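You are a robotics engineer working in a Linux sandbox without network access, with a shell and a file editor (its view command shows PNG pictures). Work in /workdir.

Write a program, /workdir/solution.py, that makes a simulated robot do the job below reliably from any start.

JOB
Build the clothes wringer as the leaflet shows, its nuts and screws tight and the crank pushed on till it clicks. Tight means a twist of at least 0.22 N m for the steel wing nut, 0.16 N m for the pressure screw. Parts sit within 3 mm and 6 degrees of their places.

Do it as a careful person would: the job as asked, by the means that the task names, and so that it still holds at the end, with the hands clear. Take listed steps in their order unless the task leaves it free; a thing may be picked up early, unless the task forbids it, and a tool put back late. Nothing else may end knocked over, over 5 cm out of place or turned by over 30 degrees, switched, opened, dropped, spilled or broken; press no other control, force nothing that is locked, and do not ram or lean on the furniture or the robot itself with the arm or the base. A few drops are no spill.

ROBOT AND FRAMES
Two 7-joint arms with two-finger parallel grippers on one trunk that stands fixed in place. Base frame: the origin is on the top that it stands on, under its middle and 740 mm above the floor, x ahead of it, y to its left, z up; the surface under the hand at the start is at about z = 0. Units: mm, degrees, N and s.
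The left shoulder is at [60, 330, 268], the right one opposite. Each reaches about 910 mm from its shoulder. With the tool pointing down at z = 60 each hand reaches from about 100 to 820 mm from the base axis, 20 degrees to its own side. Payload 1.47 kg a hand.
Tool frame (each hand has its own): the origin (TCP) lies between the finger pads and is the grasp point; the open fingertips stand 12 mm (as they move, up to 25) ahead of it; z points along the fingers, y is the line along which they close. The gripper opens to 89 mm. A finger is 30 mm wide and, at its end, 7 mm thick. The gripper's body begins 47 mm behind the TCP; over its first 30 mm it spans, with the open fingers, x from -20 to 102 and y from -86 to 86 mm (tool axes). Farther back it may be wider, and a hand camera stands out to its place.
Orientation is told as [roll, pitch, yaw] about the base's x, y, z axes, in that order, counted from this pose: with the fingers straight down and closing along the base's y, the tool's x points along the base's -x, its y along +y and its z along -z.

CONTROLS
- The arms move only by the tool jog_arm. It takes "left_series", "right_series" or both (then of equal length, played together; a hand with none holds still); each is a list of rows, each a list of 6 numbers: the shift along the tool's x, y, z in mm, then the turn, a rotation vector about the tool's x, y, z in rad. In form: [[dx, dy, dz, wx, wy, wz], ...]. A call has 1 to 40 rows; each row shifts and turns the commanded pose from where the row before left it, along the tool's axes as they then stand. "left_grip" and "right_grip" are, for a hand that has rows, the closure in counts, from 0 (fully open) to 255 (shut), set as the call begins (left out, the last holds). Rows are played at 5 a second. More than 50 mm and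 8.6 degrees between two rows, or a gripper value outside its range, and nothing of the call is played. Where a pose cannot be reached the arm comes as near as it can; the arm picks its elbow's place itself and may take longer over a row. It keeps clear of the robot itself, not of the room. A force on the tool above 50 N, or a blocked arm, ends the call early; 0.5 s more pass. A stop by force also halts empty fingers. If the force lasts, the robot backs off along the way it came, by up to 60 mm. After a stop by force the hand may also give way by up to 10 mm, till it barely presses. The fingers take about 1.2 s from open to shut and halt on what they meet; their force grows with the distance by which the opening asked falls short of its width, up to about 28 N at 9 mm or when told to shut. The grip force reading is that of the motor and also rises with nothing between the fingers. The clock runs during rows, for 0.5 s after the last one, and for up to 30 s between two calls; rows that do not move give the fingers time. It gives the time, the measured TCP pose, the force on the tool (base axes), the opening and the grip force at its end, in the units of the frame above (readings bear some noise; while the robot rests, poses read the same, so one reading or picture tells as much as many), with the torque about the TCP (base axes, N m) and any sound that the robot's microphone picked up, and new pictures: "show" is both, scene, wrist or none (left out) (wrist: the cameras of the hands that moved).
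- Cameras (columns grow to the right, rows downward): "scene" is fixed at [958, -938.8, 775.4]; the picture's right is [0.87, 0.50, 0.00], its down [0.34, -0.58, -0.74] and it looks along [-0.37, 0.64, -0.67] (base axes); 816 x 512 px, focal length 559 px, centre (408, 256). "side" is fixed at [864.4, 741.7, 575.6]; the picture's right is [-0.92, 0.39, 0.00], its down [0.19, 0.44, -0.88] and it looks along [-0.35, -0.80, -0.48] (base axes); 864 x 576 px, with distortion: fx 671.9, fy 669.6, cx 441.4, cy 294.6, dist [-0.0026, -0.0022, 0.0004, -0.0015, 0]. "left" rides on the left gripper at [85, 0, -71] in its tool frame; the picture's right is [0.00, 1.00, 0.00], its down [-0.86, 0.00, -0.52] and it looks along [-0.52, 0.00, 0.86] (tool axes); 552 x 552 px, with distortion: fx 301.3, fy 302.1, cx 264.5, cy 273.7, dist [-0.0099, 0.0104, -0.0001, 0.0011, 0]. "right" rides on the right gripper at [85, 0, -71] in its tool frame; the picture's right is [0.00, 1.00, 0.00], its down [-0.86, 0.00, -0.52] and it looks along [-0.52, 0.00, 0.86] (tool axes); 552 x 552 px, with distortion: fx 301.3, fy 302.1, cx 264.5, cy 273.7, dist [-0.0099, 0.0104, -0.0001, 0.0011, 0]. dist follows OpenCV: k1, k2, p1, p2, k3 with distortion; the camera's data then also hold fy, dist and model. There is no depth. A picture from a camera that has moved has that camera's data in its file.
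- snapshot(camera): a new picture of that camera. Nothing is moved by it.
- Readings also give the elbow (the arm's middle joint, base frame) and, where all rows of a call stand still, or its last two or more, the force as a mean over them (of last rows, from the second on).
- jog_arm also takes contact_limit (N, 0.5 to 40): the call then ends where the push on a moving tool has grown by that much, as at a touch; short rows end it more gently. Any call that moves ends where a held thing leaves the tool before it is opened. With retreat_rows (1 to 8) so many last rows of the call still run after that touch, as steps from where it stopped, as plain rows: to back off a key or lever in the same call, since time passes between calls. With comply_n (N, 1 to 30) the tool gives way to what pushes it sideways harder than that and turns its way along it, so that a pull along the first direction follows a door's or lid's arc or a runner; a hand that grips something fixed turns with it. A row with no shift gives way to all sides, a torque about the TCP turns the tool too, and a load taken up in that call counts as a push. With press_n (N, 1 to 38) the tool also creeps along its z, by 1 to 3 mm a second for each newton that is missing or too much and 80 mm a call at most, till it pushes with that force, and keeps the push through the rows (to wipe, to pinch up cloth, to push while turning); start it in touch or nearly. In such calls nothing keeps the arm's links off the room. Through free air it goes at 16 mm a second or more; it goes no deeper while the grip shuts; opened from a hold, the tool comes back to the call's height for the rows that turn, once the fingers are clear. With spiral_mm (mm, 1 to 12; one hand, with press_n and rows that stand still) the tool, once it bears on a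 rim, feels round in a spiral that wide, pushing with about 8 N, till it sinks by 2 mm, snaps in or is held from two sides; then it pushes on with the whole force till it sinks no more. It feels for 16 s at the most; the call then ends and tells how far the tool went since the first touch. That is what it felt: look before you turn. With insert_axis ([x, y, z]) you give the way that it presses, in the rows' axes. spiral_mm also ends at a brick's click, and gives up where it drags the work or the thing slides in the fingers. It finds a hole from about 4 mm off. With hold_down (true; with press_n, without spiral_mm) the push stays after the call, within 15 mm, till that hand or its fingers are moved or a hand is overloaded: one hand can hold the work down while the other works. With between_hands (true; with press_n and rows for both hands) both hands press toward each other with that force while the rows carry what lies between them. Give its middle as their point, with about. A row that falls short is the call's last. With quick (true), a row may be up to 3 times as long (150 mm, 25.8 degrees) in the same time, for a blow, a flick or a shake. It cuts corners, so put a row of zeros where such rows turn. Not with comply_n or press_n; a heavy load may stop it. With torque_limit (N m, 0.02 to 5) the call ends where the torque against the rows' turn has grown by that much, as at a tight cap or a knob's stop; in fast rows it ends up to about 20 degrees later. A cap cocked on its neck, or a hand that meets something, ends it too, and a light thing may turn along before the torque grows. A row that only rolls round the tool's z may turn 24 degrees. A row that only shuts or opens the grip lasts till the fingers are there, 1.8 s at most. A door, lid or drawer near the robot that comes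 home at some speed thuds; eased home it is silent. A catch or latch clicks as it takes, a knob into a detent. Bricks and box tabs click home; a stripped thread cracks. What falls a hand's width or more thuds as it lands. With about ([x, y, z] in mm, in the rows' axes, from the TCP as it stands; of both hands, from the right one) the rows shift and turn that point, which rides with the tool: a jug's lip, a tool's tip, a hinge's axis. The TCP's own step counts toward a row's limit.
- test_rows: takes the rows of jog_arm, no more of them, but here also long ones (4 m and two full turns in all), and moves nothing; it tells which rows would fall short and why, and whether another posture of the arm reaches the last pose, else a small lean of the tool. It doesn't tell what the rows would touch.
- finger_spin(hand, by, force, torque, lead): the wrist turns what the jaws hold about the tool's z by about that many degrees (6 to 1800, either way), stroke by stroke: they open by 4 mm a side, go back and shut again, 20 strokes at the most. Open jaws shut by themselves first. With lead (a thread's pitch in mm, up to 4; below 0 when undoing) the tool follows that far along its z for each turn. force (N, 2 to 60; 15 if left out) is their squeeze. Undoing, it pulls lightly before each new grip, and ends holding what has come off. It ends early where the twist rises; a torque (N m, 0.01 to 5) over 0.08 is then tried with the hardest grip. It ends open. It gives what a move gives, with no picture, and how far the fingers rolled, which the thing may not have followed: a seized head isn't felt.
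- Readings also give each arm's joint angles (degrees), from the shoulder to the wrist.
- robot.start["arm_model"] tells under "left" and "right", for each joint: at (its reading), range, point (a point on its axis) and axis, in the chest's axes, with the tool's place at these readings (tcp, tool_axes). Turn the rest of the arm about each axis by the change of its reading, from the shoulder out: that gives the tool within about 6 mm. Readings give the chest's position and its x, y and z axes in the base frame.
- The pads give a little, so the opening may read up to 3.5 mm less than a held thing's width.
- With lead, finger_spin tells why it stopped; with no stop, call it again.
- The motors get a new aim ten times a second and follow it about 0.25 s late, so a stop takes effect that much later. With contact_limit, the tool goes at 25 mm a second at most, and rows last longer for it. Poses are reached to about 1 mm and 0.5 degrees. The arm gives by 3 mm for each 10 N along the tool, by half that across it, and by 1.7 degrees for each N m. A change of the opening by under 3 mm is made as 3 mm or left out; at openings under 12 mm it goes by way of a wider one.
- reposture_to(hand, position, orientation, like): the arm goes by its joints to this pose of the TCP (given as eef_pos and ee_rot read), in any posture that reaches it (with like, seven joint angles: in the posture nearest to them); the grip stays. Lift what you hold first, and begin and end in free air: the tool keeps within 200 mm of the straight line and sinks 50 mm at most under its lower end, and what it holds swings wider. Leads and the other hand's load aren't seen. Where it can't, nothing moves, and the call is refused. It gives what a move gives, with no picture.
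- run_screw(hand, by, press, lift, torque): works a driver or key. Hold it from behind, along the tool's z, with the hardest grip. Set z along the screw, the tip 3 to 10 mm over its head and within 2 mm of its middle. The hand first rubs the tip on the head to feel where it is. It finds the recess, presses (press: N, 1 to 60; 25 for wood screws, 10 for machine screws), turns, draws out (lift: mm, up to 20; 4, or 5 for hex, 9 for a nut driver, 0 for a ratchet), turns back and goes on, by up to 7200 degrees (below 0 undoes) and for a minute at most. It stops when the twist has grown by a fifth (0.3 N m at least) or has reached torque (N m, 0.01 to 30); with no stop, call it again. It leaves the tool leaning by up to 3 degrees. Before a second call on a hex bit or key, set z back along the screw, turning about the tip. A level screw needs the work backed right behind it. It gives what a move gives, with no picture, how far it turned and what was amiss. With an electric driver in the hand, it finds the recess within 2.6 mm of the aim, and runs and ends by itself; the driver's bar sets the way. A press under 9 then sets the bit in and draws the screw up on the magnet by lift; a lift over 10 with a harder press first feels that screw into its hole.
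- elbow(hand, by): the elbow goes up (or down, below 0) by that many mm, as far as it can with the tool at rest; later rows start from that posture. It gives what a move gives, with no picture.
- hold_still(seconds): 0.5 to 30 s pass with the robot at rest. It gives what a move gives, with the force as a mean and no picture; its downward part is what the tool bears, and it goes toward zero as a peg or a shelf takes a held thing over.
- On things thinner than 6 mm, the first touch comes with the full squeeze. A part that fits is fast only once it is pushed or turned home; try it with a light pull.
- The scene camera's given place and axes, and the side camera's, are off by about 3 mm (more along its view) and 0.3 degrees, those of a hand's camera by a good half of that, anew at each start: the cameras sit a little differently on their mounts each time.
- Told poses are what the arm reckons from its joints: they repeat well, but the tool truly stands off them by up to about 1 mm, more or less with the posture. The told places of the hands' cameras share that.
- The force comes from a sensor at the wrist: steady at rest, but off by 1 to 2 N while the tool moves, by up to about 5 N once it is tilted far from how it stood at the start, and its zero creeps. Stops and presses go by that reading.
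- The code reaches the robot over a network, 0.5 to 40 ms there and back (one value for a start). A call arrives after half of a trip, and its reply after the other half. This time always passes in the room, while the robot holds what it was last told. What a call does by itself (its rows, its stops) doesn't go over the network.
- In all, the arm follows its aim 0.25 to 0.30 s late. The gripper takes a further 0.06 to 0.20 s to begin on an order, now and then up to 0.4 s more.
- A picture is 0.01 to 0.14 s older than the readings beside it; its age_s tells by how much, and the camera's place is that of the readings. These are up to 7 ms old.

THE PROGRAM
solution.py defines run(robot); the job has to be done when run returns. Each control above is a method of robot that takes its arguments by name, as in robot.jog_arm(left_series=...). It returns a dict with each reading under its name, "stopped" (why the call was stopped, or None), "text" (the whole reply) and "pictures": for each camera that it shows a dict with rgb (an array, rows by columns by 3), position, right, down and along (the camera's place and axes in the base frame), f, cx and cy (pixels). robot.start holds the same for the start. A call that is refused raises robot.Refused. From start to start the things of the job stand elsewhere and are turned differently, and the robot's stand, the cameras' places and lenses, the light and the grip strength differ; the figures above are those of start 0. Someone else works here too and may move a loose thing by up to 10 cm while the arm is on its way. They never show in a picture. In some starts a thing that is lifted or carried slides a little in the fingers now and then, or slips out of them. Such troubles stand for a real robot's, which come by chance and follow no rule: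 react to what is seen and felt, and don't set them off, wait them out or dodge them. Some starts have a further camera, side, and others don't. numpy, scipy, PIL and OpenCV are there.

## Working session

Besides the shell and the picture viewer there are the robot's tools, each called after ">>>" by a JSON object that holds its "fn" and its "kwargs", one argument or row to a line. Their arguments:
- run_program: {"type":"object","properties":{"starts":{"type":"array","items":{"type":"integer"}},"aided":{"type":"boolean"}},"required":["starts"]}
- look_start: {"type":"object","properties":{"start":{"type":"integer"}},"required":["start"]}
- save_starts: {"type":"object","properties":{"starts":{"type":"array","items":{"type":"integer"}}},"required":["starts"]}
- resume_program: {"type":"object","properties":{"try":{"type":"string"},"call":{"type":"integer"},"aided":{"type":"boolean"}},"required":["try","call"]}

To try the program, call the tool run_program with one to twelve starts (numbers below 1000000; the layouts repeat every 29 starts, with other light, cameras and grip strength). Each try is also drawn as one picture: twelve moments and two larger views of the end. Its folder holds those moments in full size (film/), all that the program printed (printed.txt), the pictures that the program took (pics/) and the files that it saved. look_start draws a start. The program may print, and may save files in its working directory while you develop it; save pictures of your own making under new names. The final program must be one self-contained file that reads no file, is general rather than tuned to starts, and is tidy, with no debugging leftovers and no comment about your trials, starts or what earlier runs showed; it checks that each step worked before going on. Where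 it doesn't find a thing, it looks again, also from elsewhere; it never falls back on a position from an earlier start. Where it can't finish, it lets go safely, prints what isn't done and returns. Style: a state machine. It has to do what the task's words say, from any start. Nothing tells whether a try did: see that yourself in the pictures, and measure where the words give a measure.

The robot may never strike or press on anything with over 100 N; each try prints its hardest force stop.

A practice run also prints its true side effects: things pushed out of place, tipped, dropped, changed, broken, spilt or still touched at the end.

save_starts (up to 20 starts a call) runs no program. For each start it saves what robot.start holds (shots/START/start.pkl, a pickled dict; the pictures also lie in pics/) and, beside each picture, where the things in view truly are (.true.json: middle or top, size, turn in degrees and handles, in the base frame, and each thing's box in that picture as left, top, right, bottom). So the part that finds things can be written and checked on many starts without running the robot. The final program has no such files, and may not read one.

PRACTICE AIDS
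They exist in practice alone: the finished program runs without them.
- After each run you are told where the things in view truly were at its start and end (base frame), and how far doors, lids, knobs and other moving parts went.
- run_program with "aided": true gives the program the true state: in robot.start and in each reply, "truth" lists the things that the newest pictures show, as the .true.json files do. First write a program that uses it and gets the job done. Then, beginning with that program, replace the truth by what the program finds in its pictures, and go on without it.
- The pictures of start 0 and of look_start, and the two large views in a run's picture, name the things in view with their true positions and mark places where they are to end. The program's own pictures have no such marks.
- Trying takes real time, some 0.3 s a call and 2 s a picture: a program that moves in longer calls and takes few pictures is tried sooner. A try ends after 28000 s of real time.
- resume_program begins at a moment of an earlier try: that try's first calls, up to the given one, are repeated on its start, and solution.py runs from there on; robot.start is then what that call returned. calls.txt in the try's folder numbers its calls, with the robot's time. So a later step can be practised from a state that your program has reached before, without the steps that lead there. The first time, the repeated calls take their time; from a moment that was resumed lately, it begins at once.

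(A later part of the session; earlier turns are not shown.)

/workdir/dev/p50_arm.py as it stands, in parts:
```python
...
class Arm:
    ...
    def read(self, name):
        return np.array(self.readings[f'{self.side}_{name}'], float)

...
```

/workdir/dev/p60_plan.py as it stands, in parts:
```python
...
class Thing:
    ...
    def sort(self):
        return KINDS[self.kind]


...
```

View /workdir/runs/028_start158/film.png

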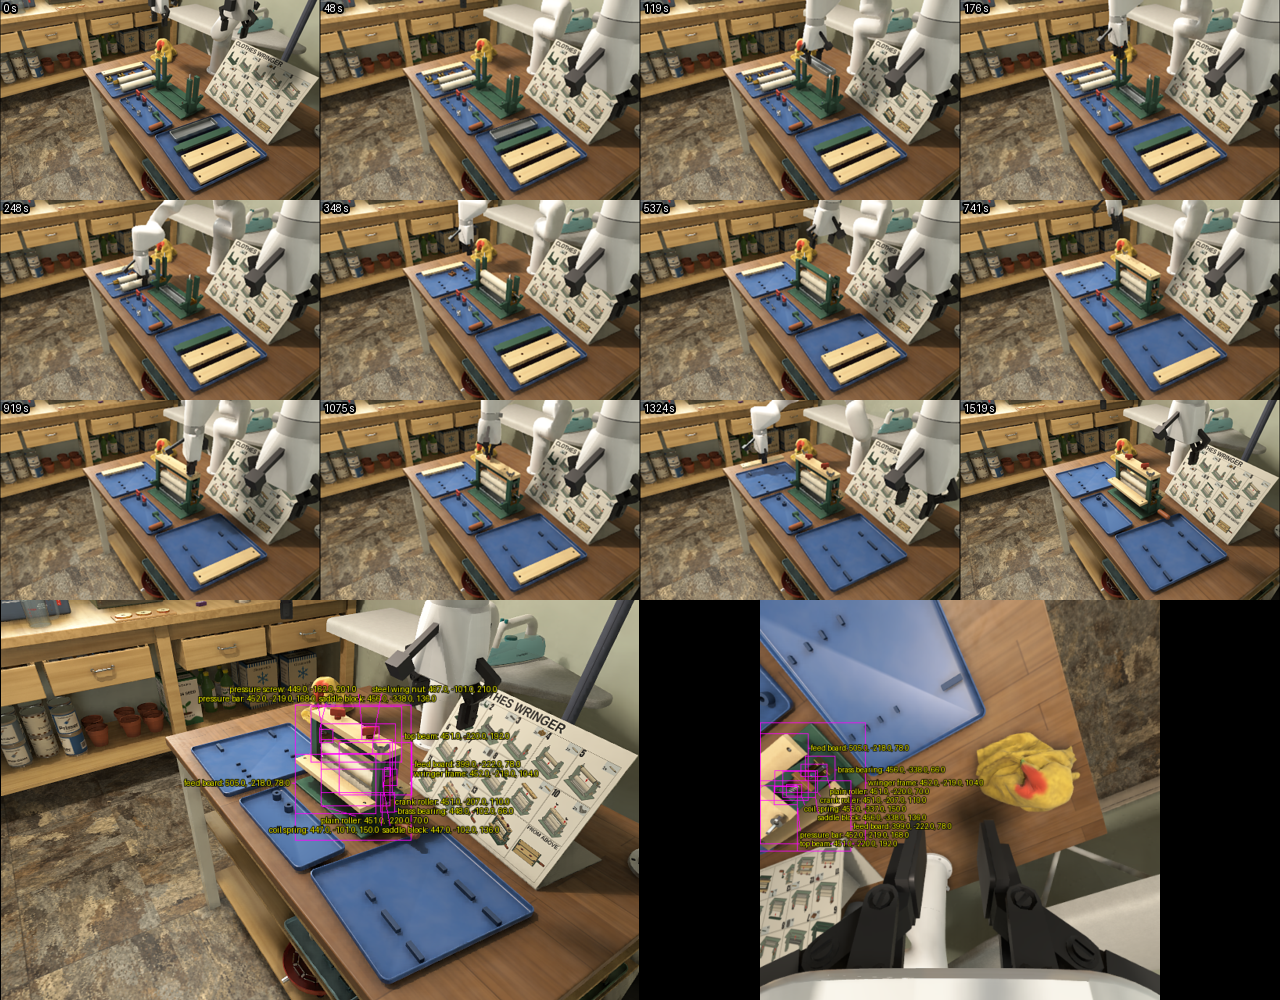

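```bash
cd /workdir/runs; for s in 146 147 151 153 155 157 158 160 163 164 165 166; do echo -n "== $s: "; awk '/\] let_go: .*(nut|screw)/{print prev} {if ($0 ~ / T \[/) prev=$0}' 028_start$s/log.txt | sed 's/.* h \([-0-9.]*\)\/.* T \[\([^]]*\)\].*/h \1 T \2;/' | awk '{printf "h%s T%s  ", $2, $NF}'; echo; done; sed -n 100,135p 028_start165/log.txt | cut -c1-200; sed -n 400,425p 028_start165/log.txt | cut -c1-200
```

```text
== 146: h-1.4 T0.37;  h-1.1 T0.36;  h0.1 T0.25;  h2.5 T0.25;  
== 147: h-0.6 T0.41;  h-0.6 T0.34;  h-0.6 T0.25;  h-0.8 T0.24;  
== 151: h3.0 T0.41;  h-0.9 T0.38;  h-0.6 T0.26;  h1.1 T0.26;  
== 153: h0.3 T0.37;  h-0.6 T0.36;  h-0.8 T0.26;  h-0.7 T0.27;  
== 155: h0.6 T0.34;  h2.5 T0.38;  h-0.2 T0.26;  h0.3 T0.26;  
== 157: h1.9 T0.39;  h-1.3 T;  h0.6 T0.24;  h0.2 T0.25;  
== 158: h0.2 T0.35;  h-0.8 T0.39;  h0.0 T0.25;  h-1.0 T0.26;  
== 160: h-0.6 T0.47;  h0.4 T0.35;  h-0.0 T0.24;  h0.6 T0.25;  
== 163: h0.2 T0.38;  h1.9 T0.44;  h0.3 T0.26;  h-0.8 T0.25;  
== 164: h0.2 T0.36;  h-0.7 T0.39;  h-0.4 T0.25;  h-0.6 T0.25;  
== 165: h-0.3 T0.37;  h1.3 T0.34;  h-1.3 T0.26;  h-0.2 T0.24;  
== 166: h-0.6 T0.36;  h-1.5 T0.47;  h-0.3 T0.28;  h-0.6 T0.25;  
    fit v83 bearing d [-0.02  0.76 -2.57 -0.62  1.48 -0.04] like 0.55
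    fit v83 bearing d [ 1.    0.7  -4.73 -0.96  1.94 -0.26] like 0.52
    INSPECT right bearing like 1.31 [-0.02  0.76 -2.57 -0.62  1.48 -0.04]
[83 t=194 r=1189] choose: left bearing 
[83 t=194 r=1192] approach: left bearing ('right', array([ 0.  , 15.  , 25.45]), np.float64(0.0), 47.0, 51.0, True, 0)
    fit v85 bearing d [ 0.21 -0.16 -0.37 -0.05 -0.32  0.79] like 0.57
    fit v85 bearing d [ 0.27 -0.04 -0.5   0.49 -0.87  0.66] like 0.57
    fit v85 bearing d [-0.09 -0.15 -0.05  0.01 -0.01  0.02] like 0.57
    fit v87 bearing d [-0.12  0.   -0.55 -0.48  0.34 -0.01] like 0.53
    fit v87 bearing d [-0.05  0.04 -0.55 -0.22 -0.15 -0.11] like 0.54
    fit v87 bearing d [-0.   -0.13 -0.08 -0.   -0.01  0.13] like 0.54
[87 t=202 r=1243] take: left bearing 
   #88 jog_arm stopped in row 8 (right hand): CONTACT []
Setback: the fingers met something beside the bearing
[88 t=206 r=1261] recover: left bearing 
[92 t=211 r=1290] search: left bearing 
    fit v94 bearing d [-0.   -0.03 -0.01 -0.01  0.    0.06] like 0.66
    took in [('bearing', 1.53, [664.0, -569.0, 14.0])] missing []
[94 t=213 r=1305] choose: left bearing 
[94 t=213 r=1309] approach: left bearing ('right', array([ 0.  , 20.08, 28.13]), np.float64(1.0), 47.0, 48.0, True, 0)
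    fit v96 bearing d [ 0.19 -0.07 -1.89 -1.54 -0.3  -0.03] like 0.63
    fit v96 bearing d [ 0.12 -0.09 -2.37 -2.09 -0.19  0.14] like 0.63
[96 t=219 r=1331] choose: left bearing 
[96 t=219 r=1340] approach: left bearing ('right', array([  0.  , -15.  ,  25.45]), np.float64(0.0), 39.0, 51.0, True, 0)
   elbow {'hand': 'right', 'by': 25.656292925631988} -> [290.1, -385.9, 449.1]
    fit v99 bearing d [ 0.04 -1.05 -0.25  2.22  0.2  -0.65] like 0.47
    fit v99 bearing d [-0.05 -0.32  1.09 -0.17 -0.37 -0.09] like 0.39
    fit v99 bearing d [-0.04  0.17 -0.08 -0.02 -0.    0.22] like 0.44
    fit v101 bearing d [ 0.53 -0.44  0.09 -0.15  1.41  0.23] like 0.42
    fit v101 bearing d [ 0.11 -0.09 -0.04 -0.53  0.19  0.2 ] like 0.36
    fit v101 bearing d [ 0.13  0.04 -0.07 -0.01  0.01 -0.16] like 0.38
[101 t=232 r=1404] take: left bearing 
[104 t=238 r=1432] carry: left bearing (33.1, array([-0.1 , -0.2 , -1.4 ,  0.03, -0.04, -0.01]))
    fit v106 bearing d [ 0.49 -0.05 -1.2   0.3  -0.06 -0.21] like 0.46
    fit v106 frame d [-0.42 -0.38  0.08 -0.    0.01 -0.06] like 0.57
    fit v108 bearing d [-0.01 -0.19 -0.1  -0.04 -0.04 -0.12] like 0.45
    INSPECT top beam like 0.90 [-0.85 -0.09  0.69  0.24  0.12  0.27]
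[317 t=605 r=3906] choose: right wing nut 
[317 t=605 r=3907] approach: right wing nut ('right', array([ 0.  ,  0.  , 35.48]), 0.0, 17.5, 0.0, True, 0)
   elbow {'hand': 'right', 'by': 19.149960859530324} -> [256.0, -371.0, 488.1]
    fit v320 nut d [ 0.92  0.16  0.02  0.22  0.17 -0.32] like 0.47
    fit v320 nut d [ 0.51  0.08 -0.41  0.22  0.28 -0.1 ] like 0.47
    fit v320 nut d [ 0.15 -0.02 -0.01  0.01  0.   -0.12] like 0.47
    fit v322 nut d [ 3.21  4.2  -0.55  0.08  0.04 -3.57] like 0.12
    fit v322 nut d [ 0.05  0.02  0.02  0.18 -0.19  0.11] like 0.01
Setback: the nut is no longer where it was
[322 t=613 r=3956] recover: right wing nut 
[325 t=617 r=3977] search: right wing nut 
    fit v327 nut d [-0.03 -0.07 -0.    0.01 -0.    0.03] like 0.53
    took in [('nut', 1.23, [645.0, -299.0, 4.0])] missing []
[327 t=621 r=3994] choose: right wing nut 
[327 t=621 r=3994] approach: right wing nut ('right', array([ 0.  ,  0.  , 35.48]), 0.0, 17.5, 0.0, True, 0)
    fit v329 nut d [-0.11 -0.49  0.14 -0.16  0.09 -0.65] like 0.55
    fit v329 nut d [ 0.1  -0.38  0.79  0.06 -0.02 -0.44] like 0.55
    fit v329 nut d [-0.2   0.06  0.06  0.   -0.   -0.17] like 0.55
    fit v331 nut d [-0.15 -0.03  0.42  0.27  1.15 -0.16] like 0.56
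    fit v331 nut d [ 0.16 -0.04  0.77  0.17  0.33  0.13] like 0.55
    fit v331 nut d [-0.26 -0.01  0.1   0.01  0.02 -0.21] like 0.55
[331 t=629 r=4020] take: right wing nut 
[334 t=635 r=4042] carry: right wing nut (4.0, array([ 0.4 ,  0.2 , -1.  , -0.03,  0.06, -0.01]))
    fit v336 nut d [ 0.  0.  0. -0. -0.  0.] like -1.00
    fit v336 frame d [ 0.05 -0.44  0.07  0.02  0.02 -0.05] like 0.37
```

```bash
cd /workdir/runs; grep -B1 "\] let_go: left wing nut" 028_start157/log.txt | cut -c1-170; cat > /workdir/dev/t90.py <<'EOF'
import glob,re,collections,numpy as np
D=collections.defaultdict(list)
for f in sorted(glob.glob('/workdir/runs/02[2-8]_start*/log.txt')):
    if '/027' in f: continue
    for m in re.finditer(r'INSPECT (.*?) like ([-0-9.]+)',open(f).read()):
        D[m[1]].append((float(m[2]),f.split('/')[-2]))
for k,v in D.items():
    v.sort(); print(k,len(v),'median',np.median([a for a,_ in v]),v[:5])
EOF
python /workdir/dev/t90.py; grep -B9 "INSPECT near feed" 028_start151/log.txt | cut -c1-150;  grep -B9 "INSPECT near feed" 028_start157/log.txt | cut -c1-150
```

```text
          t909 h -1.3/-1.0 off [-1.2  0.4  0. ] want [-1.1  0.3  0. ] F [-0.8  0.2  0.3] T [0.02 0.21 0.4 ] spin 204 w 4.4
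[427 t=909 r=6500] let_go: left wing nut 
far feed board 34 median 1.09 [(0.97, '028_start157'), (0.99, '026_start116'), (1.01, '026_start130'), (1.02, '028_start158'), (1.03, '026_start121')]
drip pan 39 median 1.09 [(0.84, '026_start130'), (0.86, '025_start8'), (0.87, '025_start37'), (0.89, '024_start47'), (0.9, '024_start35')]
right bearing 34 median 1.28 [(0.99, '026_start121'), (1.05, '024_start35'), (1.09, '024_start48'), (1.1, '024_start39'), (1.15, '026_start130')]
left bearing 34 median 1.23 [(0.93, '026_start121'), (1.03, '024_start35'), (1.04, '024_start48'), (1.05, '028_start166'), (1.09, '024_start39')]
plain roller 34 median 0.85 [(0.71, '024_start42'), (0.71, '024_start55'), (0.71, '026_start121'), (0.71, '026_start144'), (0.71, '028_start147')]
crank roller 34 median 0.945 [(0.86, '026_start121'), (0.86, '026_start130'), (0.87, '024_start39'), (0.88, '028_start151'), (0.88, '028_start165')]
right saddle 34 median 1.62 [(1.37, '028_start165'), (1.39, '026_start138'), (1.4, '024_start35'), (1.46, '026_start119'), (1.46, '026_start127')]
left saddle 34 median 1.5550000000000002 [(1.16, '028_start157'), (1.19, '026_start133'), (1.22, '026_start120'), (1.28, '028_start151'), (1.28, '028_start160')]
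right spring 34 median 0.775 [(0.71, '026_start121'), (0.71, '026_start130'), (0.72, '026_start123'), (0.72, '026_start127'), (0.72, '028_start163')]
left spring 34 median 0.815 [(0.7, '026_start119'), (0.7, '028_start147'), (0.71, '024_start30'), (0.71, '026_start138'), (0.73, '028_start153')]
pressure bar 34 median 0.93 [(0.72, '028_start158'), (0.78, '028_start166'), (0.79, '024_start55'), (0.8, '026_start119'), (0.82, '024_start39')]
top beam 34 median 0.935 [(0.71, '028_start147'), (0.79, '024_start47'), (0.82, '026_start132'), (0.84, '028_start158'), (0.86, '026_start144')]
right wing nut 34 median 0.985 [(0.78, '026_start123'), (0.78, '026_start130'), (0.78, '028_start153'), (0.81, '026_start133'), (0.81, '028_start157')]
left wing nut 34 median 1.21 [(0.76, '024_start30'), (0.76, '026_start116'), (0.81, '026_start130'), (0.86, '028_start146'), (0.91, '026_start138')]
right pressure screw 34 median 0.86 [(0.71, '024_start35'), (0.71, '026_start119'), (0.71, '028_start146'), (0.72, '026_start127'), (0.73, '026_start130')]
left pressure screw 33 median 0.82 [(0.69, '024_start35'), (0.7, '024_start54'), (0.71, '024_start39'), (0.71, '028_start166'), (0.73, '024_start42')]
near feed board 37 median 0.87 [(0.24, '026_start119'), (0.53, '028_start151'), (0.56, '028_start157'), (0.6, '026_start121'), (0.71, '026_start127')]
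crank 92 median 0.87 [(0.74, '024_start42'), (0.76, '026_start130'), (0.79, '024_start42'), (0.79, '026_start121'), (0.79, '026_start130')]
[619 t=1308 r=8895] let_go: near feed board 
[621 t=1311 r=8907] check: near feed board 
    fit v626 board d [-0.14 -0.94  1.3   0.38 -0.08  0.31] like 0.46
    fit v626 board d [-0.11 -0.94  1.59  0.7  -0.17  0.31] like 0.47
    fit v628 board d [-0.62 -0.74  1.05 -0.14 -0.26  0.41] like 0.45
    fit v628 board d [-0.85 -0.52  1.92 -0.78 -0.76  0.57] like 0.45
   elbow {'hand': 'right', 'by': 36.93866314926743} -> [-36.9, -281.9, 544.9]
    fit v631 board d [-0.73 -0.8  -0.07  0.5  -0.01  0.31] like 0.42
    fit v631 board d [-0.76 -0.78 -0.05  0.87 -0.03  0.3 ] like 0.42
    INSPECT near feed board like 0.53 [-0.14 -0.94  1.3   0.38 -0.08  0.31]
[608 t=1300 r=8904] check: near feed board 
    fit v611 board d [-0.39  0.39  1.47  0.42  0.14 -0.19] like 0.39
    fit v611 board d [-0.45  0.41  1.86  1.12  0.29 -0.21] like 0.40
   elbow {'hand': 'right', 'by': 26.5759794335504} -> [39.9, -394.9, 558.0]
    fit v614 board d [ 0.5   0.06  1.22  0.05 -0.27 -0.19] like 0.49
    fit v614 board d [ 0.55  0.05  1.6   0.03 -0.42 -0.19] like 0.49
   elbow {'hand': 'right', 'by': 15.05690491128064} -> [-7.0, -424.9, 541.9]
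    fit v617 board d [ 0.12  0.54  1.39 -0.04 -0.29 -0.07] like 0.48
    fit v617 board d [ 0.04  0.67  1.69  0.14 -0.44 -0.01] like 0.48
    INSPECT near feed board like 0.56 [ 0.5   0.06  1.22  0.05 -0.27 -0.19]
```

```bash
cd /workdir/dev; cat p40_vision.py; cat show.py lib.py st.py
```

```text
# ---------------------------------------------------------------- pictures

# Each paint as ranges of log(red / green), log(green / blue) and brightness.
PAINTS = {
    'green': ((-0.8, -0.22), (0.05, 0.42), (20, 200)),
    'wood': ((-0.02, 0.22), (0.1, 0.48), (120, 300)),
    'white': ((-0.06, 0.12), (-0.06, 0.24), (90, 300)),
    'grey': ((-0.2, 0.06), (-0.2, 0.12), (40, 300)),
    'steel': ((-0.18, 0.14), (-0.25, 0.25), (50, 300)),
    'dark': ((-2.0, 2.0), (-2.0, 2.0), (0, 85)),
    'brass': ((-0.02, 0.24), (0.04, 1.5), (60, 300)),
    'brown': ((0.26, 0.55), (0.22, 0.75), (55, 235)),
    'orange': ((0.33, 0.7), (0.2, 0.65), (90, 300)),
    'red': ((0.45, 2.0), (-0.15, 0.2), (70, 300)),
    'blue': ((-0.9, -0.12), (-0.95, -0.22), (25, 300)),
}


def sample(image, pixels):
    spots = np.asarray(pixels, np.float32).reshape(-1, pixels.shape[-2], 2)
    values = cv2.remap(image, spots[..., 0], spots[..., 1], cv2.INTER_LINEAR)
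    return values.reshape(pixels.shape[:-1] + image.shape[2:])


def edge_field(tone, blur, faint):
    """Edge directions as doubled angles, of length near 1 wherever the contrast is clear."""
    smooth = cv2.GaussianBlur(tone, (0, 0), blur)
    gx, gy = (cv2.Sobel(smooth, cv2.CV_32F, *order, scale=blur / 8) for order in ((1, 0), (0, 1)))
    terms = np.dstack([np.sum(gx * gx - gy * gy, 2), np.sum(2 * gx * gy, 2), np.sum(gx * gx + gy * gy, 2)])
    terms = cv2.GaussianBlur(terms, (0, 0), 0.7 * blur)
    around = cv2.GaussianBlur(terms[..., 2], (0, 0), 1.5 * blur)
    field = terms[..., :2] / (0.6 * terms[..., 2] + 0.4 * around + faint ** 2)[..., None]
    return 1.3 * field - 0.8 * cv2.GaussianBlur(field, (0, 0), 3 * blur)


def balance(tangents):
    """Weights that keep a few short edges from being outvoted by many parallel ones."""
    weights = np.sum((unit(tangents) @ unit(tangents).T) ** 8, 1) ** -0.6
    return weights / weights.sum()


class View:
    """A hand camera's picture, freed of distortion, and where it was taken."""

    def __init__(self, picture, opening, mount, shift):
        left, _, right = np.linalg.svd(np.array([picture['right'], picture['down'], picture['along']]).T)
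        self.told = shift @ pose(picture['position'], left @ right)
        self.pose, self.tool = self.told @ mount, self.told @ inverse(CAMERA)
        self.focal, self.centre = picture['f'], np.array([picture['cx'], picture['cy']]) - 0.5
        lens, ideal = (np.array([[self.focal, 0, self.centre[0]], [0, fy, self.centre[1]], [0, 0, 1]])
                       for fy in (picture.get('fy', self.focal), self.focal))
        self.size = np.array(picture['rgb'].shape[1::-1])
        maps = cv2.initUndistortRectifyMap(lens, np.asarray(picture.get('dist', np.zeros(5)), float), None, ideal,
                                           tuple(map(int, self.size)), cv2.CV_32FC1)
        self.rgb = cv2.remap(np.asarray(picture['rgb'], np.float32), *maps, cv2.INTER_LINEAR,
                             borderMode=cv2.BORDER_REPLICATE)
        self.tone = np.sqrt(self.rgb * 255)
        self.smooth = cv2.GaussianBlur(self.tone, (0, 0), 0.7)
        self.hand = hand_shape(int(np.clip(round(opening), 0, 89)), whole=False)
        self.cache = {}

    def field(self, blur):
        if blur not in self.cache:
            self.cache[blur] = edge_field(self.tone, blur, 3.0)
        return self.cache[blur]

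    def paint(self, name):
        """For each pixel, from 0 to 1, how well it agrees with a paint."""
        if name not in self.cache:
            smooth = cv2.GaussianBlur(self.rgb, (0, 0), 1.0) + 2
            red, green, blue = np.log(smooth).transpose(2, 0, 1)
            measures = zip((red - green, green - blue, smooth.max(2)), PAINTS[name], (0.08, 0.1, 25))
            self.cache[name] = np.prod([np.clip(1 + np.minimum(value - low, high - value) / soft, 0, 1)
                                        for value, (low, high), soft in measures], 0).astype(np.float32)
        return self.cache[name]

    def pixels(self, local):
        return self.focal * local[..., :2] / np.maximum(local[..., 2:], 1.0) + self.centre

    def project(self, points):
        return self.pixels(apply(inverse(self.pose), points))

    def shows(self, points, others=()):
        """Which points lie in the picture with neither the hand nor the other things before them."""
        pixels = self.project(points)
        shown = (apply(inverse(self.pose), points)[:, 2] > 25) & np.all((pixels > 5) & (pixels < self.size - 6), 1)
        for shape, where in [(self.hand, self.tool), *others]:
            if shown.any():
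                into, margin = inverse(where), 2.0 if shape is self.hand else 0.3
                shown[shown] = ~shape.blocks(apply(into, self.pose[:3, 3]), apply(into, points[shown]), margin)
        return shown

    def edges(self, shape, where, others=()):
        """The shape's visible edge points and tangents, in its own axes."""
        eye = apply(inverse(where), self.pose[:3, 3])
        points, tangents = shape.seen(eye)
        shown = self.shows(apply(where, points), others)
        shown &= np.abs(np.sum(unit(points - eye) * unit(tangents), 1)) < 0.97
        return points[shown], tangents[shown]

    def agreement(self, points, tangents, poses, blur):
        """For each pose of a thing, how well the picture's edges run along its edges, at best 1."""
        local = inverse(self.pose) @ poses
        turned = local[:, :3, :3].transpose(0, 2, 1)
        spots, ways = points @ turned + local[:, None, :3, 3], tangents @ turned
        dx, dy = np.moveaxis(ways[..., :2] - spots[..., :2] / spots[..., 2:] * ways[..., 2:], -1, 0)
        field = sample(self.field(blur), self.pixels(spots))
        along = (field[..., 0] * (dy * dy - dx * dx) - 2 * field[..., 1] * dx * dy) / (dx * dx + dy * dy + 1e-9)
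        return along @ balance(tangents)

    def colour(self, shape, where, others=()):
        """How well the picture shows the thing's paints where it would be."""
        points = apply(where, shape.inner)
        shown = self.shows(points, others)
        if not shown.any():
            return 0.5
        pixels, paints = self.project(points[shown]), shape.paints[shown]
        shares = [sample(self.paint(paint), pixels[paints == paint]).mean() for paint in set(paints)]
        return float(np.prod(shares) ** (1 / len(shares)))

    def constraints(self, shape, where, reach, others=()):
        """Rows that tie small moves of the thing and of the camera to the edges found within reach (px)."""
        points, tangents = self.edges(shape, where, others)
        if len(points) < 6:
            return np.zeros((0, 12)), np.zeros(0)
        local = inverse(self.pose) @ where
        spots, ways = apply(local, points), tangents @ local[:3, :3].T
        slope = spots[:, :2] / spots[:, 2:]
        along = unit(ways[:, :2] - slope * ways[:, 2:])
        across = np.c_[-along[:, 1], along[:, 0]]
        steps = np.arange(-reach - 1, reach + 1.01, 0.5)
        line = self.pixels(spots)[:, None] + steps[:, None] * across[:, None]
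        profile = sum(sample(self.smooth, line + shift * along[:, None]) for shift in (-1, 0, 1)) / 3
        contrast = np.linalg.norm(profile[:, 2:] - profile[:, :-2], axis=2)
        before, here, after = contrast[:, :-2], contrast[:, 1:-1], contrast[:, 2:]
        peaks = np.where((here >= before) & (here > after), here * np.exp(-0.8 * (steps[2:-2] / reach) ** 2), 0)
        best = np.arange(len(points)), peaks.argmax(1)
        bend = np.minimum(before[best] - 2 * here[best] + after[best], -1e-6)
        offset = steps[2:-2][best[1]] + np.clip(0.25 * (before[best] - after[best]) / bend, -0.5, 0.5)
        weight = np.clip((np.where(peaks[best] > 0, here[best], 0) - 3) / 10, 0, 1)
        weight *= np.clip(1 - (offset / (reach + 0.5)) ** 2, 0, 1) ** 2 / (1 + (offset / max(0.5, reach / 3)) ** 2)
        weight = np.sqrt(weight * min(1.0, 60 / len(points))) / 0.5
        pull = self.focal / spots[:, 2:] * np.c_[across, -np.sum(across * slope, 1)]
        own = pull @ local[:3, :3]
        return np.c_[own, np.cross(points, own), -pull, -np.cross(spots, pull)] * weight[:, None], offset * weight


def spread(x, y, z, roll, pitch, yaw):
    """How uncertain a pose is along and about its own axes, from mm and degrees."""
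    return np.r_[x, y, z, np.radians([roll, pitch, yaw])]


def in_axes(doubt, rotation):
    """A doubt along and about the rotation's axes, told in the axes in which the rotation is given."""
    return np.sqrt(np.kron(np.eye(2), rotation ** 2) @ doubt ** 2)


def twists(steps):
    poses = np.tile(np.eye(4), (len(steps), 1, 1))
    poses[:, :3, 3], poses[:, :3, :3] = steps[:, :3], Rotation.from_rotvec(steps[:, 3:]).as_matrix()
    return poses


def align(views, shape, where, doubt, others=()):
    """Searches the poses about a guess for the one whose edges agree best with the pictures."""
    sights = []
    for view in views:
        points, tangents = view.edges(shape, where, others)
        every = len(points) // 120 + 1
        if len(points) >= 8:
            sights.append(functools.partial(view.agreement, points[::every], tangents[::every]))
    if not sights:
        return where
    found, random = [], np.random.default_rng(0)
    for stages in (((2.5, 1.0, 700), (2.5, 0.4, 300), (1.0, 0.2, 300), (1.0, 0.08, 200)),
                   ((1.0, 1.2, 2500), (1.0, 0.3, 700), (1.0, 0.1, 300))):
        parents = np.zeros((1, 6))
        for blur, scale, count in stages:
            steps = np.vstack([parents, parents[random.integers(len(parents), size=count)]
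                               + random.normal(size=(count, 6)) * scale])
            poses = where @ twists(steps * doubt)
            scores = np.mean([agreement(poses, blur) for agreement in sights], 0) - 0.006 * np.sum(steps ** 2, 1)
            parents = steps[np.argsort(-scores)[:16]]
        found.append((scores.max(), poses[scores.argmax()]))
    return max(found, key=lambda best: best[0])[1]


def refine(views, shape, where, prior, doubt, others=(), reaches=(2.5, 2.0, 1.5, 1.5)):
    """Fits a pose to the edges in the pictures, drawn toward a prior of the given doubt."""
    for reach in reaches:
        normal, right = np.diag(doubt ** -2.0), -untwist(inverse(prior) @ where) / doubt ** 2
        for view in views:
            rows, offsets = view.constraints(shape, where, reach, others)
            normal, right = normal + rows[:, :6].T @ rows[:, :6], right + rows[:, :6].T @ offsets
        where = where @ twist(np.linalg.solve(normal, right))
    return where


def likeness(view, shape, where, others=()):
    """From 0 to 1, how much the picture shows this thing at this pose; None if it is mostly out of sight."""
    points, tangents = view.edges(shape, where, others)
    if len(points) < np.clip(0.2 * len(shape.seen(apply(inverse(where), view.pose[:3, 3]))[0]), 8, 40):
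        return None
    edges = float(view.agreement(points, tangents, where[None], 1.0)[0])
    return edges * (0.5 + 0.5 * view.colour(shape, where, others)) if len(shape.inner) else edges


def track(view, shape, guess, doubt, others=(), earlier=()):
    """The pose near a guess at which a picture and earlier ones show the thing, and its likeness there."""
    views = [*earlier, view]
    where = refine(views, shape, align(views, shape, guess, doubt, others), guess, doubt, others)
    return where, likeness(view, shape, where, others) or 0.0


def calibrate(views, frame):
    """Fits a camera's seat on its hand together with the frame's pose, from pictures taken all round."""
    mount, level = np.zeros(6), flat(*frame[:2, 3], 0, yaw_of(frame))
    doubt = np.r_[spread(20, 20, 0.4, 0.1, 0.1, 5), spread(1.5, 1.5, 2.2, 0.2, 0.2, 0.2)]
    for view in views:
        view.pose = view.told
    seen = [track(view, FRAME, level, spread(4, 4, 2, 0.2, 0.2, 0.7))[0] for view in views]
    for reach in (2, 3, 2.5, 2, 2, 1.5, 1.5, 1.5):
        normal, right = np.diag(doubt ** -2.0), -np.r_[untwist(inverse(level) @ frame), mount] / doubt ** 2
        for view, where in zip(views, seen):
            rows, offsets = view.constraints(FRAME, where, reach)
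            offsets = offsets + rows[:, :6] @ untwist(inverse(frame) @ where)
            normal, right = normal + rows.T @ rows, right + rows.T @ offsets
        step = np.linalg.solve(normal, right)
        frame, mount = frame @ twist(step[:6]), mount + step[6:]
        seen = [frame] * len(views)
        for view in views:
            view.pose = view.told @ twist(mount)
    return twist(mount), frame


def sweep(view, shape, lying, centre, half_span, period, count):
    """Slides and turns the thing's outline over a top view of the table; gives the poses that agree best."""
    points, tangents = shape.seen(apply(inverse(lying), (0, 0, 1e4)))
    points, tangents = apply(lying, points), tangents @ lying[:3, :3].T
    lengths = np.linalg.norm(tangents[:, :2], axis=1)
    nearness = np.exp(-((points[:, 2, None] - points[:, 2]) / 6) ** 2)
    height = points[np.argmax(nearness @ lengths), 2]
    level = (lengths > 0.3) & (np.abs(points[:, 2] - height) < 12)
    weights = balance(tangents[level, :2]) * np.sqrt(lengths[level])
    points, tangents = points[level, :2] @ (1, 1j), unit(tangents[level, :2]) @ (1, 1j)
    inner = apply(lying, shape.inner)[:, :2] @ (1, 1j)
    radius = np.abs(points).max()
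    cell = float(np.clip(radius / 16, 1.0, 2.5))
    size = cv2.getOptimalDFTSize(int(2 * (half_span + radius) / cell))
    axis = (np.arange(size) - size // 2) * cell
    ground = np.dstack([*np.meshgrid(centre[0] + axis, centre[1] + axis), np.full((size, size), height)])
    pixels = view.project(ground)
    inside = cv2.erode(np.all((pixels > 2) & (pixels < view.size - 3), 2).astype(np.uint8), np.ones((7, 7)))
    field = edge_field(sample(view.smooth, pixels), 1.0, 4.0) * inside[..., None]
    layers = [(fft.fft2(field[..., 0] + 1j * field[..., 1]), points, -tangents ** 2 * weights / weights.sum(), 2)]
    for paint in set(shape.paints):
        mine = inner[shape.paints == paint]
        layers.append((fft.fft2(sample(view.paint(paint), pixels) - 1), mine, np.full(len(mine), 0.5 / len(inner)), 0))
    yaws = np.linspace(0, period, max(1, int(np.radians(period) * radius / (2.5 * cell))), endpoint=False)
    scores = np.empty((len(yaws), size, size), np.float32)
    for index, turn in enumerate(np.exp(1j * np.radians(yaws))):
        total = 0
        for spectrum, spots, weights, power in layers:
            stamp, cells = np.zeros((size, size), np.complex64), np.round(spots * turn / cell)
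            np.add.at(stamp, (cells.imag.astype(int), cells.real.astype(int)), weights * turn ** power)
            total = total + spectrum * np.conj(fft.fft2(stamp))
        scores[index] = fft.ifft2(total).real
    scores[:, np.abs(axis) > half_span] = scores[:, :, np.abs(axis) > half_span] = -1
    found, near = [], int(np.ceil(max(5.0, 0.15 * radius) / cell))
    for _ in range(count):
        index, row, column = np.unravel_index(scores.argmax(), scores.shape)
        found.append((float(scores[index, row, column]), flat(*ground[row, column, :2], 0, yaws[index]) @ lying))
        scores[np.abs(wrap(yaws - yaws[index], period)) < 25,
               max(row - near, 0):row + near + 1, max(column - near, 0):column + near + 1] = -1
    return found
from lib import *
import argparse
a=argparse.ArgumentParser(); a.add_argument('items',nargs='+'); a.add_argument('-s',type=float,default=1); a.add_argument('-m',type=float); a.add_argument('-c',type=int,default=3); a.add_argument('-p',action='store_true'); a=a.parse_args()
ims=[]
for it in a.items:
    r,ns=it.split(':')
    for n in ns.split(','): ims.append(shown(r,int(n),a.s,a.m,a.p))
montage(ims,a.c,'/workdir/pics/m.png')
import glob,pickle,time,os
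for _f in sorted(glob.glob('/workdir/dev/p[0-9][0-9]_*.py')): exec(compile(open(_f).read(),_f,'exec'))
from tools import montage
def mk(shot,mount=np.eye(4)): return View(shot['pic'],shot['read'][shot['cam']+'_grip_width'],mount,np.eye(4))
def draw(v,items,scale=2,margin=None,others=()):
    im=cv2.resize(v.rgb.clip(0,255).astype(np.uint8),None,fx=scale,fy=scale,interpolation=cv2.INTER_CUBIC); al=[]
    for k,(sh,T) in enumerate(items):
        P,_=v.edges(sh,T,others); uv=v.project(apply(T,P)); al.append(uv)
        for u in uv: cv2.circle(im,tuple(((u+.5)*scale*8-4).round().astype(int)),8,[(255,0,255),(0,255,255),(255,255,0)][k%3],-1,cv2.LINE_AA,3)
    al=np.vstack(al) if al else []
    if len(al) and margin is not None:
        a=np.maximum((al.min(0)-margin)*scale,0).astype(int); b=((al.max(0)+margin)*scale).astype(int); im=im[a[1]:b[1],a[0]:b[0]]
    return im
np.set_printoptions(precision=2,suppress=True,linewidth=160)
def view(run,no):
    d=pickle.load(open(f'/workdir/runs/{run}/v{no:04d}.pkl','rb')); return View(d['pic'],d['opening'],d['mount'],d.get('shift',np.eye(4)))
def fits(run): return pickle.load(open(f'/workdir/runs/{run}/fits.pkl','rb'))
def shown(run,no,scale=2,margin=None,plain=False):
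    v=view(run,no); im=cv2.resize(v.rgb.clip(0,255).astype(np.uint8),None,fx=scale,fy=scale,interpolation=cv2.INTER_CUBIC); al=[]
    for k,f in enumerate([f for f in fits(run) if f['no']==no and f['kind'] in SHAPES]):
        P,_=v.edges(SHAPES[f['kind']],f['where'],[(SHAPES[a],b) for a,b in f['others'] if a in SHAPES]); uv=v.project(apply(f['where'],P))
        if f['kind']!='frame' or not al: al.append(uv)
        if not plain:
          for u in uv: cv2.circle(im,tuple(((u+.5)*scale*8-4).round().astype(int)),8,[(255,0,255),(0,255,255),(255,255,0)][k%3],-1,cv2.LINE_AA,3)
    al=np.vstack(al) if al else []
    if len(al) and margin is not None:
        a=np.maximum((al.min(0)-margin)*scale,0).astype(int); b=((al.max(0)+margin)*scale).astype(int); im=im[a[1]:b[1],a[0]:b[0]]
    cv2.putText(im,f'{run[4:]} {no}',(3,14),0,.5,(255,255,0),1)
    return im
from lib import *
def _unplain(o,m):
    if isinstance(o, dict) and '__view' in o: return view(m['run'],int(o['__view'][-8:-4])) if os.path.exists(f"/workdir/runs/{m['run']}/v{o['__view'][-8:-4]}.pkl") else None
    if isinstance(o, dict) and '__cls' in o:
        if id(o) not in m:
            x = object.__new__(globals()[o['__cls']]); m[id(o)] = x
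            vars(x).update({k: _unplain(v,m) for k, v in o.items() if k != '__cls'})
        return m[id(o)]
    if isinstance(o, dict): return {k: _unplain(v,m) for k, v in o.items()}
    if isinstance(o, (list, tuple)): return type(o)(_unplain(v,m) for v in o)
    return o
def state(run,n):
    raw=pickle.load(open(f'/workdir/runs/{run}/s{n:04d}.pkl','rb')); d=_unplain(raw,{'run':run})
    class R: start=d['readings']; Refused=KeyError
    job=Job(R)
    for k, v in d['job'].items():
        if isinstance(v, tuple) and v and isinstance(v[0], str) and v[0] in ('Plan', 'Way'):
            o = object.__new__(globals()[v[0]]); vars(o).update(v[2], arm=getattr(job, v[1])); v = o
        setattr(job, k, v)
    job.todo = [s for s in STEPS if s.name in d['todo']]
    for a in job.arms:
        vars(a).update(d['arms'][a.side]); a.load = a.load and (SHAPES[a.load[0]], a.load[1])
    return job
```

```bash
cd /workdir/dev; grep -B8 "INSPECT near feed" ../runs/026_start121/log.txt | cut -c1-120;  grep -B8 "INSPECT near feed" ../runs/028_start146/log.txt | cut -c1-120; python show.py 028_start151:626,628,631 028_start157:611,614,617 -s 1 -c 3
```

```text
[676 t=1402 r=7322] check: near feed board 
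    fit v681 board d [ 0.02 -1.13  0.93  0.52  0.3  -0.12] like 0.53
    fit v681 board d [ 0.04 -1.12  1.13  0.92  0.22 -0.12] like 0.53
    fit v683 board d [ 0.14 -0.86  0.76  0.93  0.5  -0.29] like 0.47
    fit v683 board d [ 0.16 -0.87  0.72  1.    0.54 -0.3 ] like 0.47
   elbow {'hand': 'right', 'by': 50.562710796736155} -> [-29.0, -280.9, 548.2]
    fit v686 board d [-0.75 -0.64  0.55  0.38  0.04 -0.22] like 0.47
    fit v686 board d [-0.81 -0.64  0.71  0.63  0.08 -0.23] like 0.47
    INSPECT near feed board like 0.60 [ 0.02 -1.13  0.93  0.52  0.3  -0.12]
          t1310 h 9.8/11.2 off [ 0.1  0.2 -0.5] want [0. 0. 0.] F [0.2 0.1 0.2] T [-0.02  0.02  0.02] 
          t1312 h 8.4/10.0 off [ 0.7 -0.2  0.5] want [0. 0. 0.] F [-0.1  0.   0.2] T [-0.01 -0.03 -0.01] 
[615 t=1312 r=8821] insert: near feed board 
          t1315 h -0.6/-0.0 off [ 0.1 -0.3  0.2] want [0. 0. 0.] F [ 0.1 -2.   1.5] T [-0.1  -0.07 -0.06] 
[616 t=1315 r=8842] let_go: near feed board 
[618 t=1318 r=8855] check: near feed board 
    fit v621 board d [-0.3   0.9   0.03  0.54  0.55 -0.15] like 0.73
    fit v621 board d [-0.29  1.03 -0.02  2.14  0.55 -0.16] like 0.73
    INSPECT near feed board like 0.83 [-0.3   0.9   0.03  0.54  0.55 -0.15]
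```

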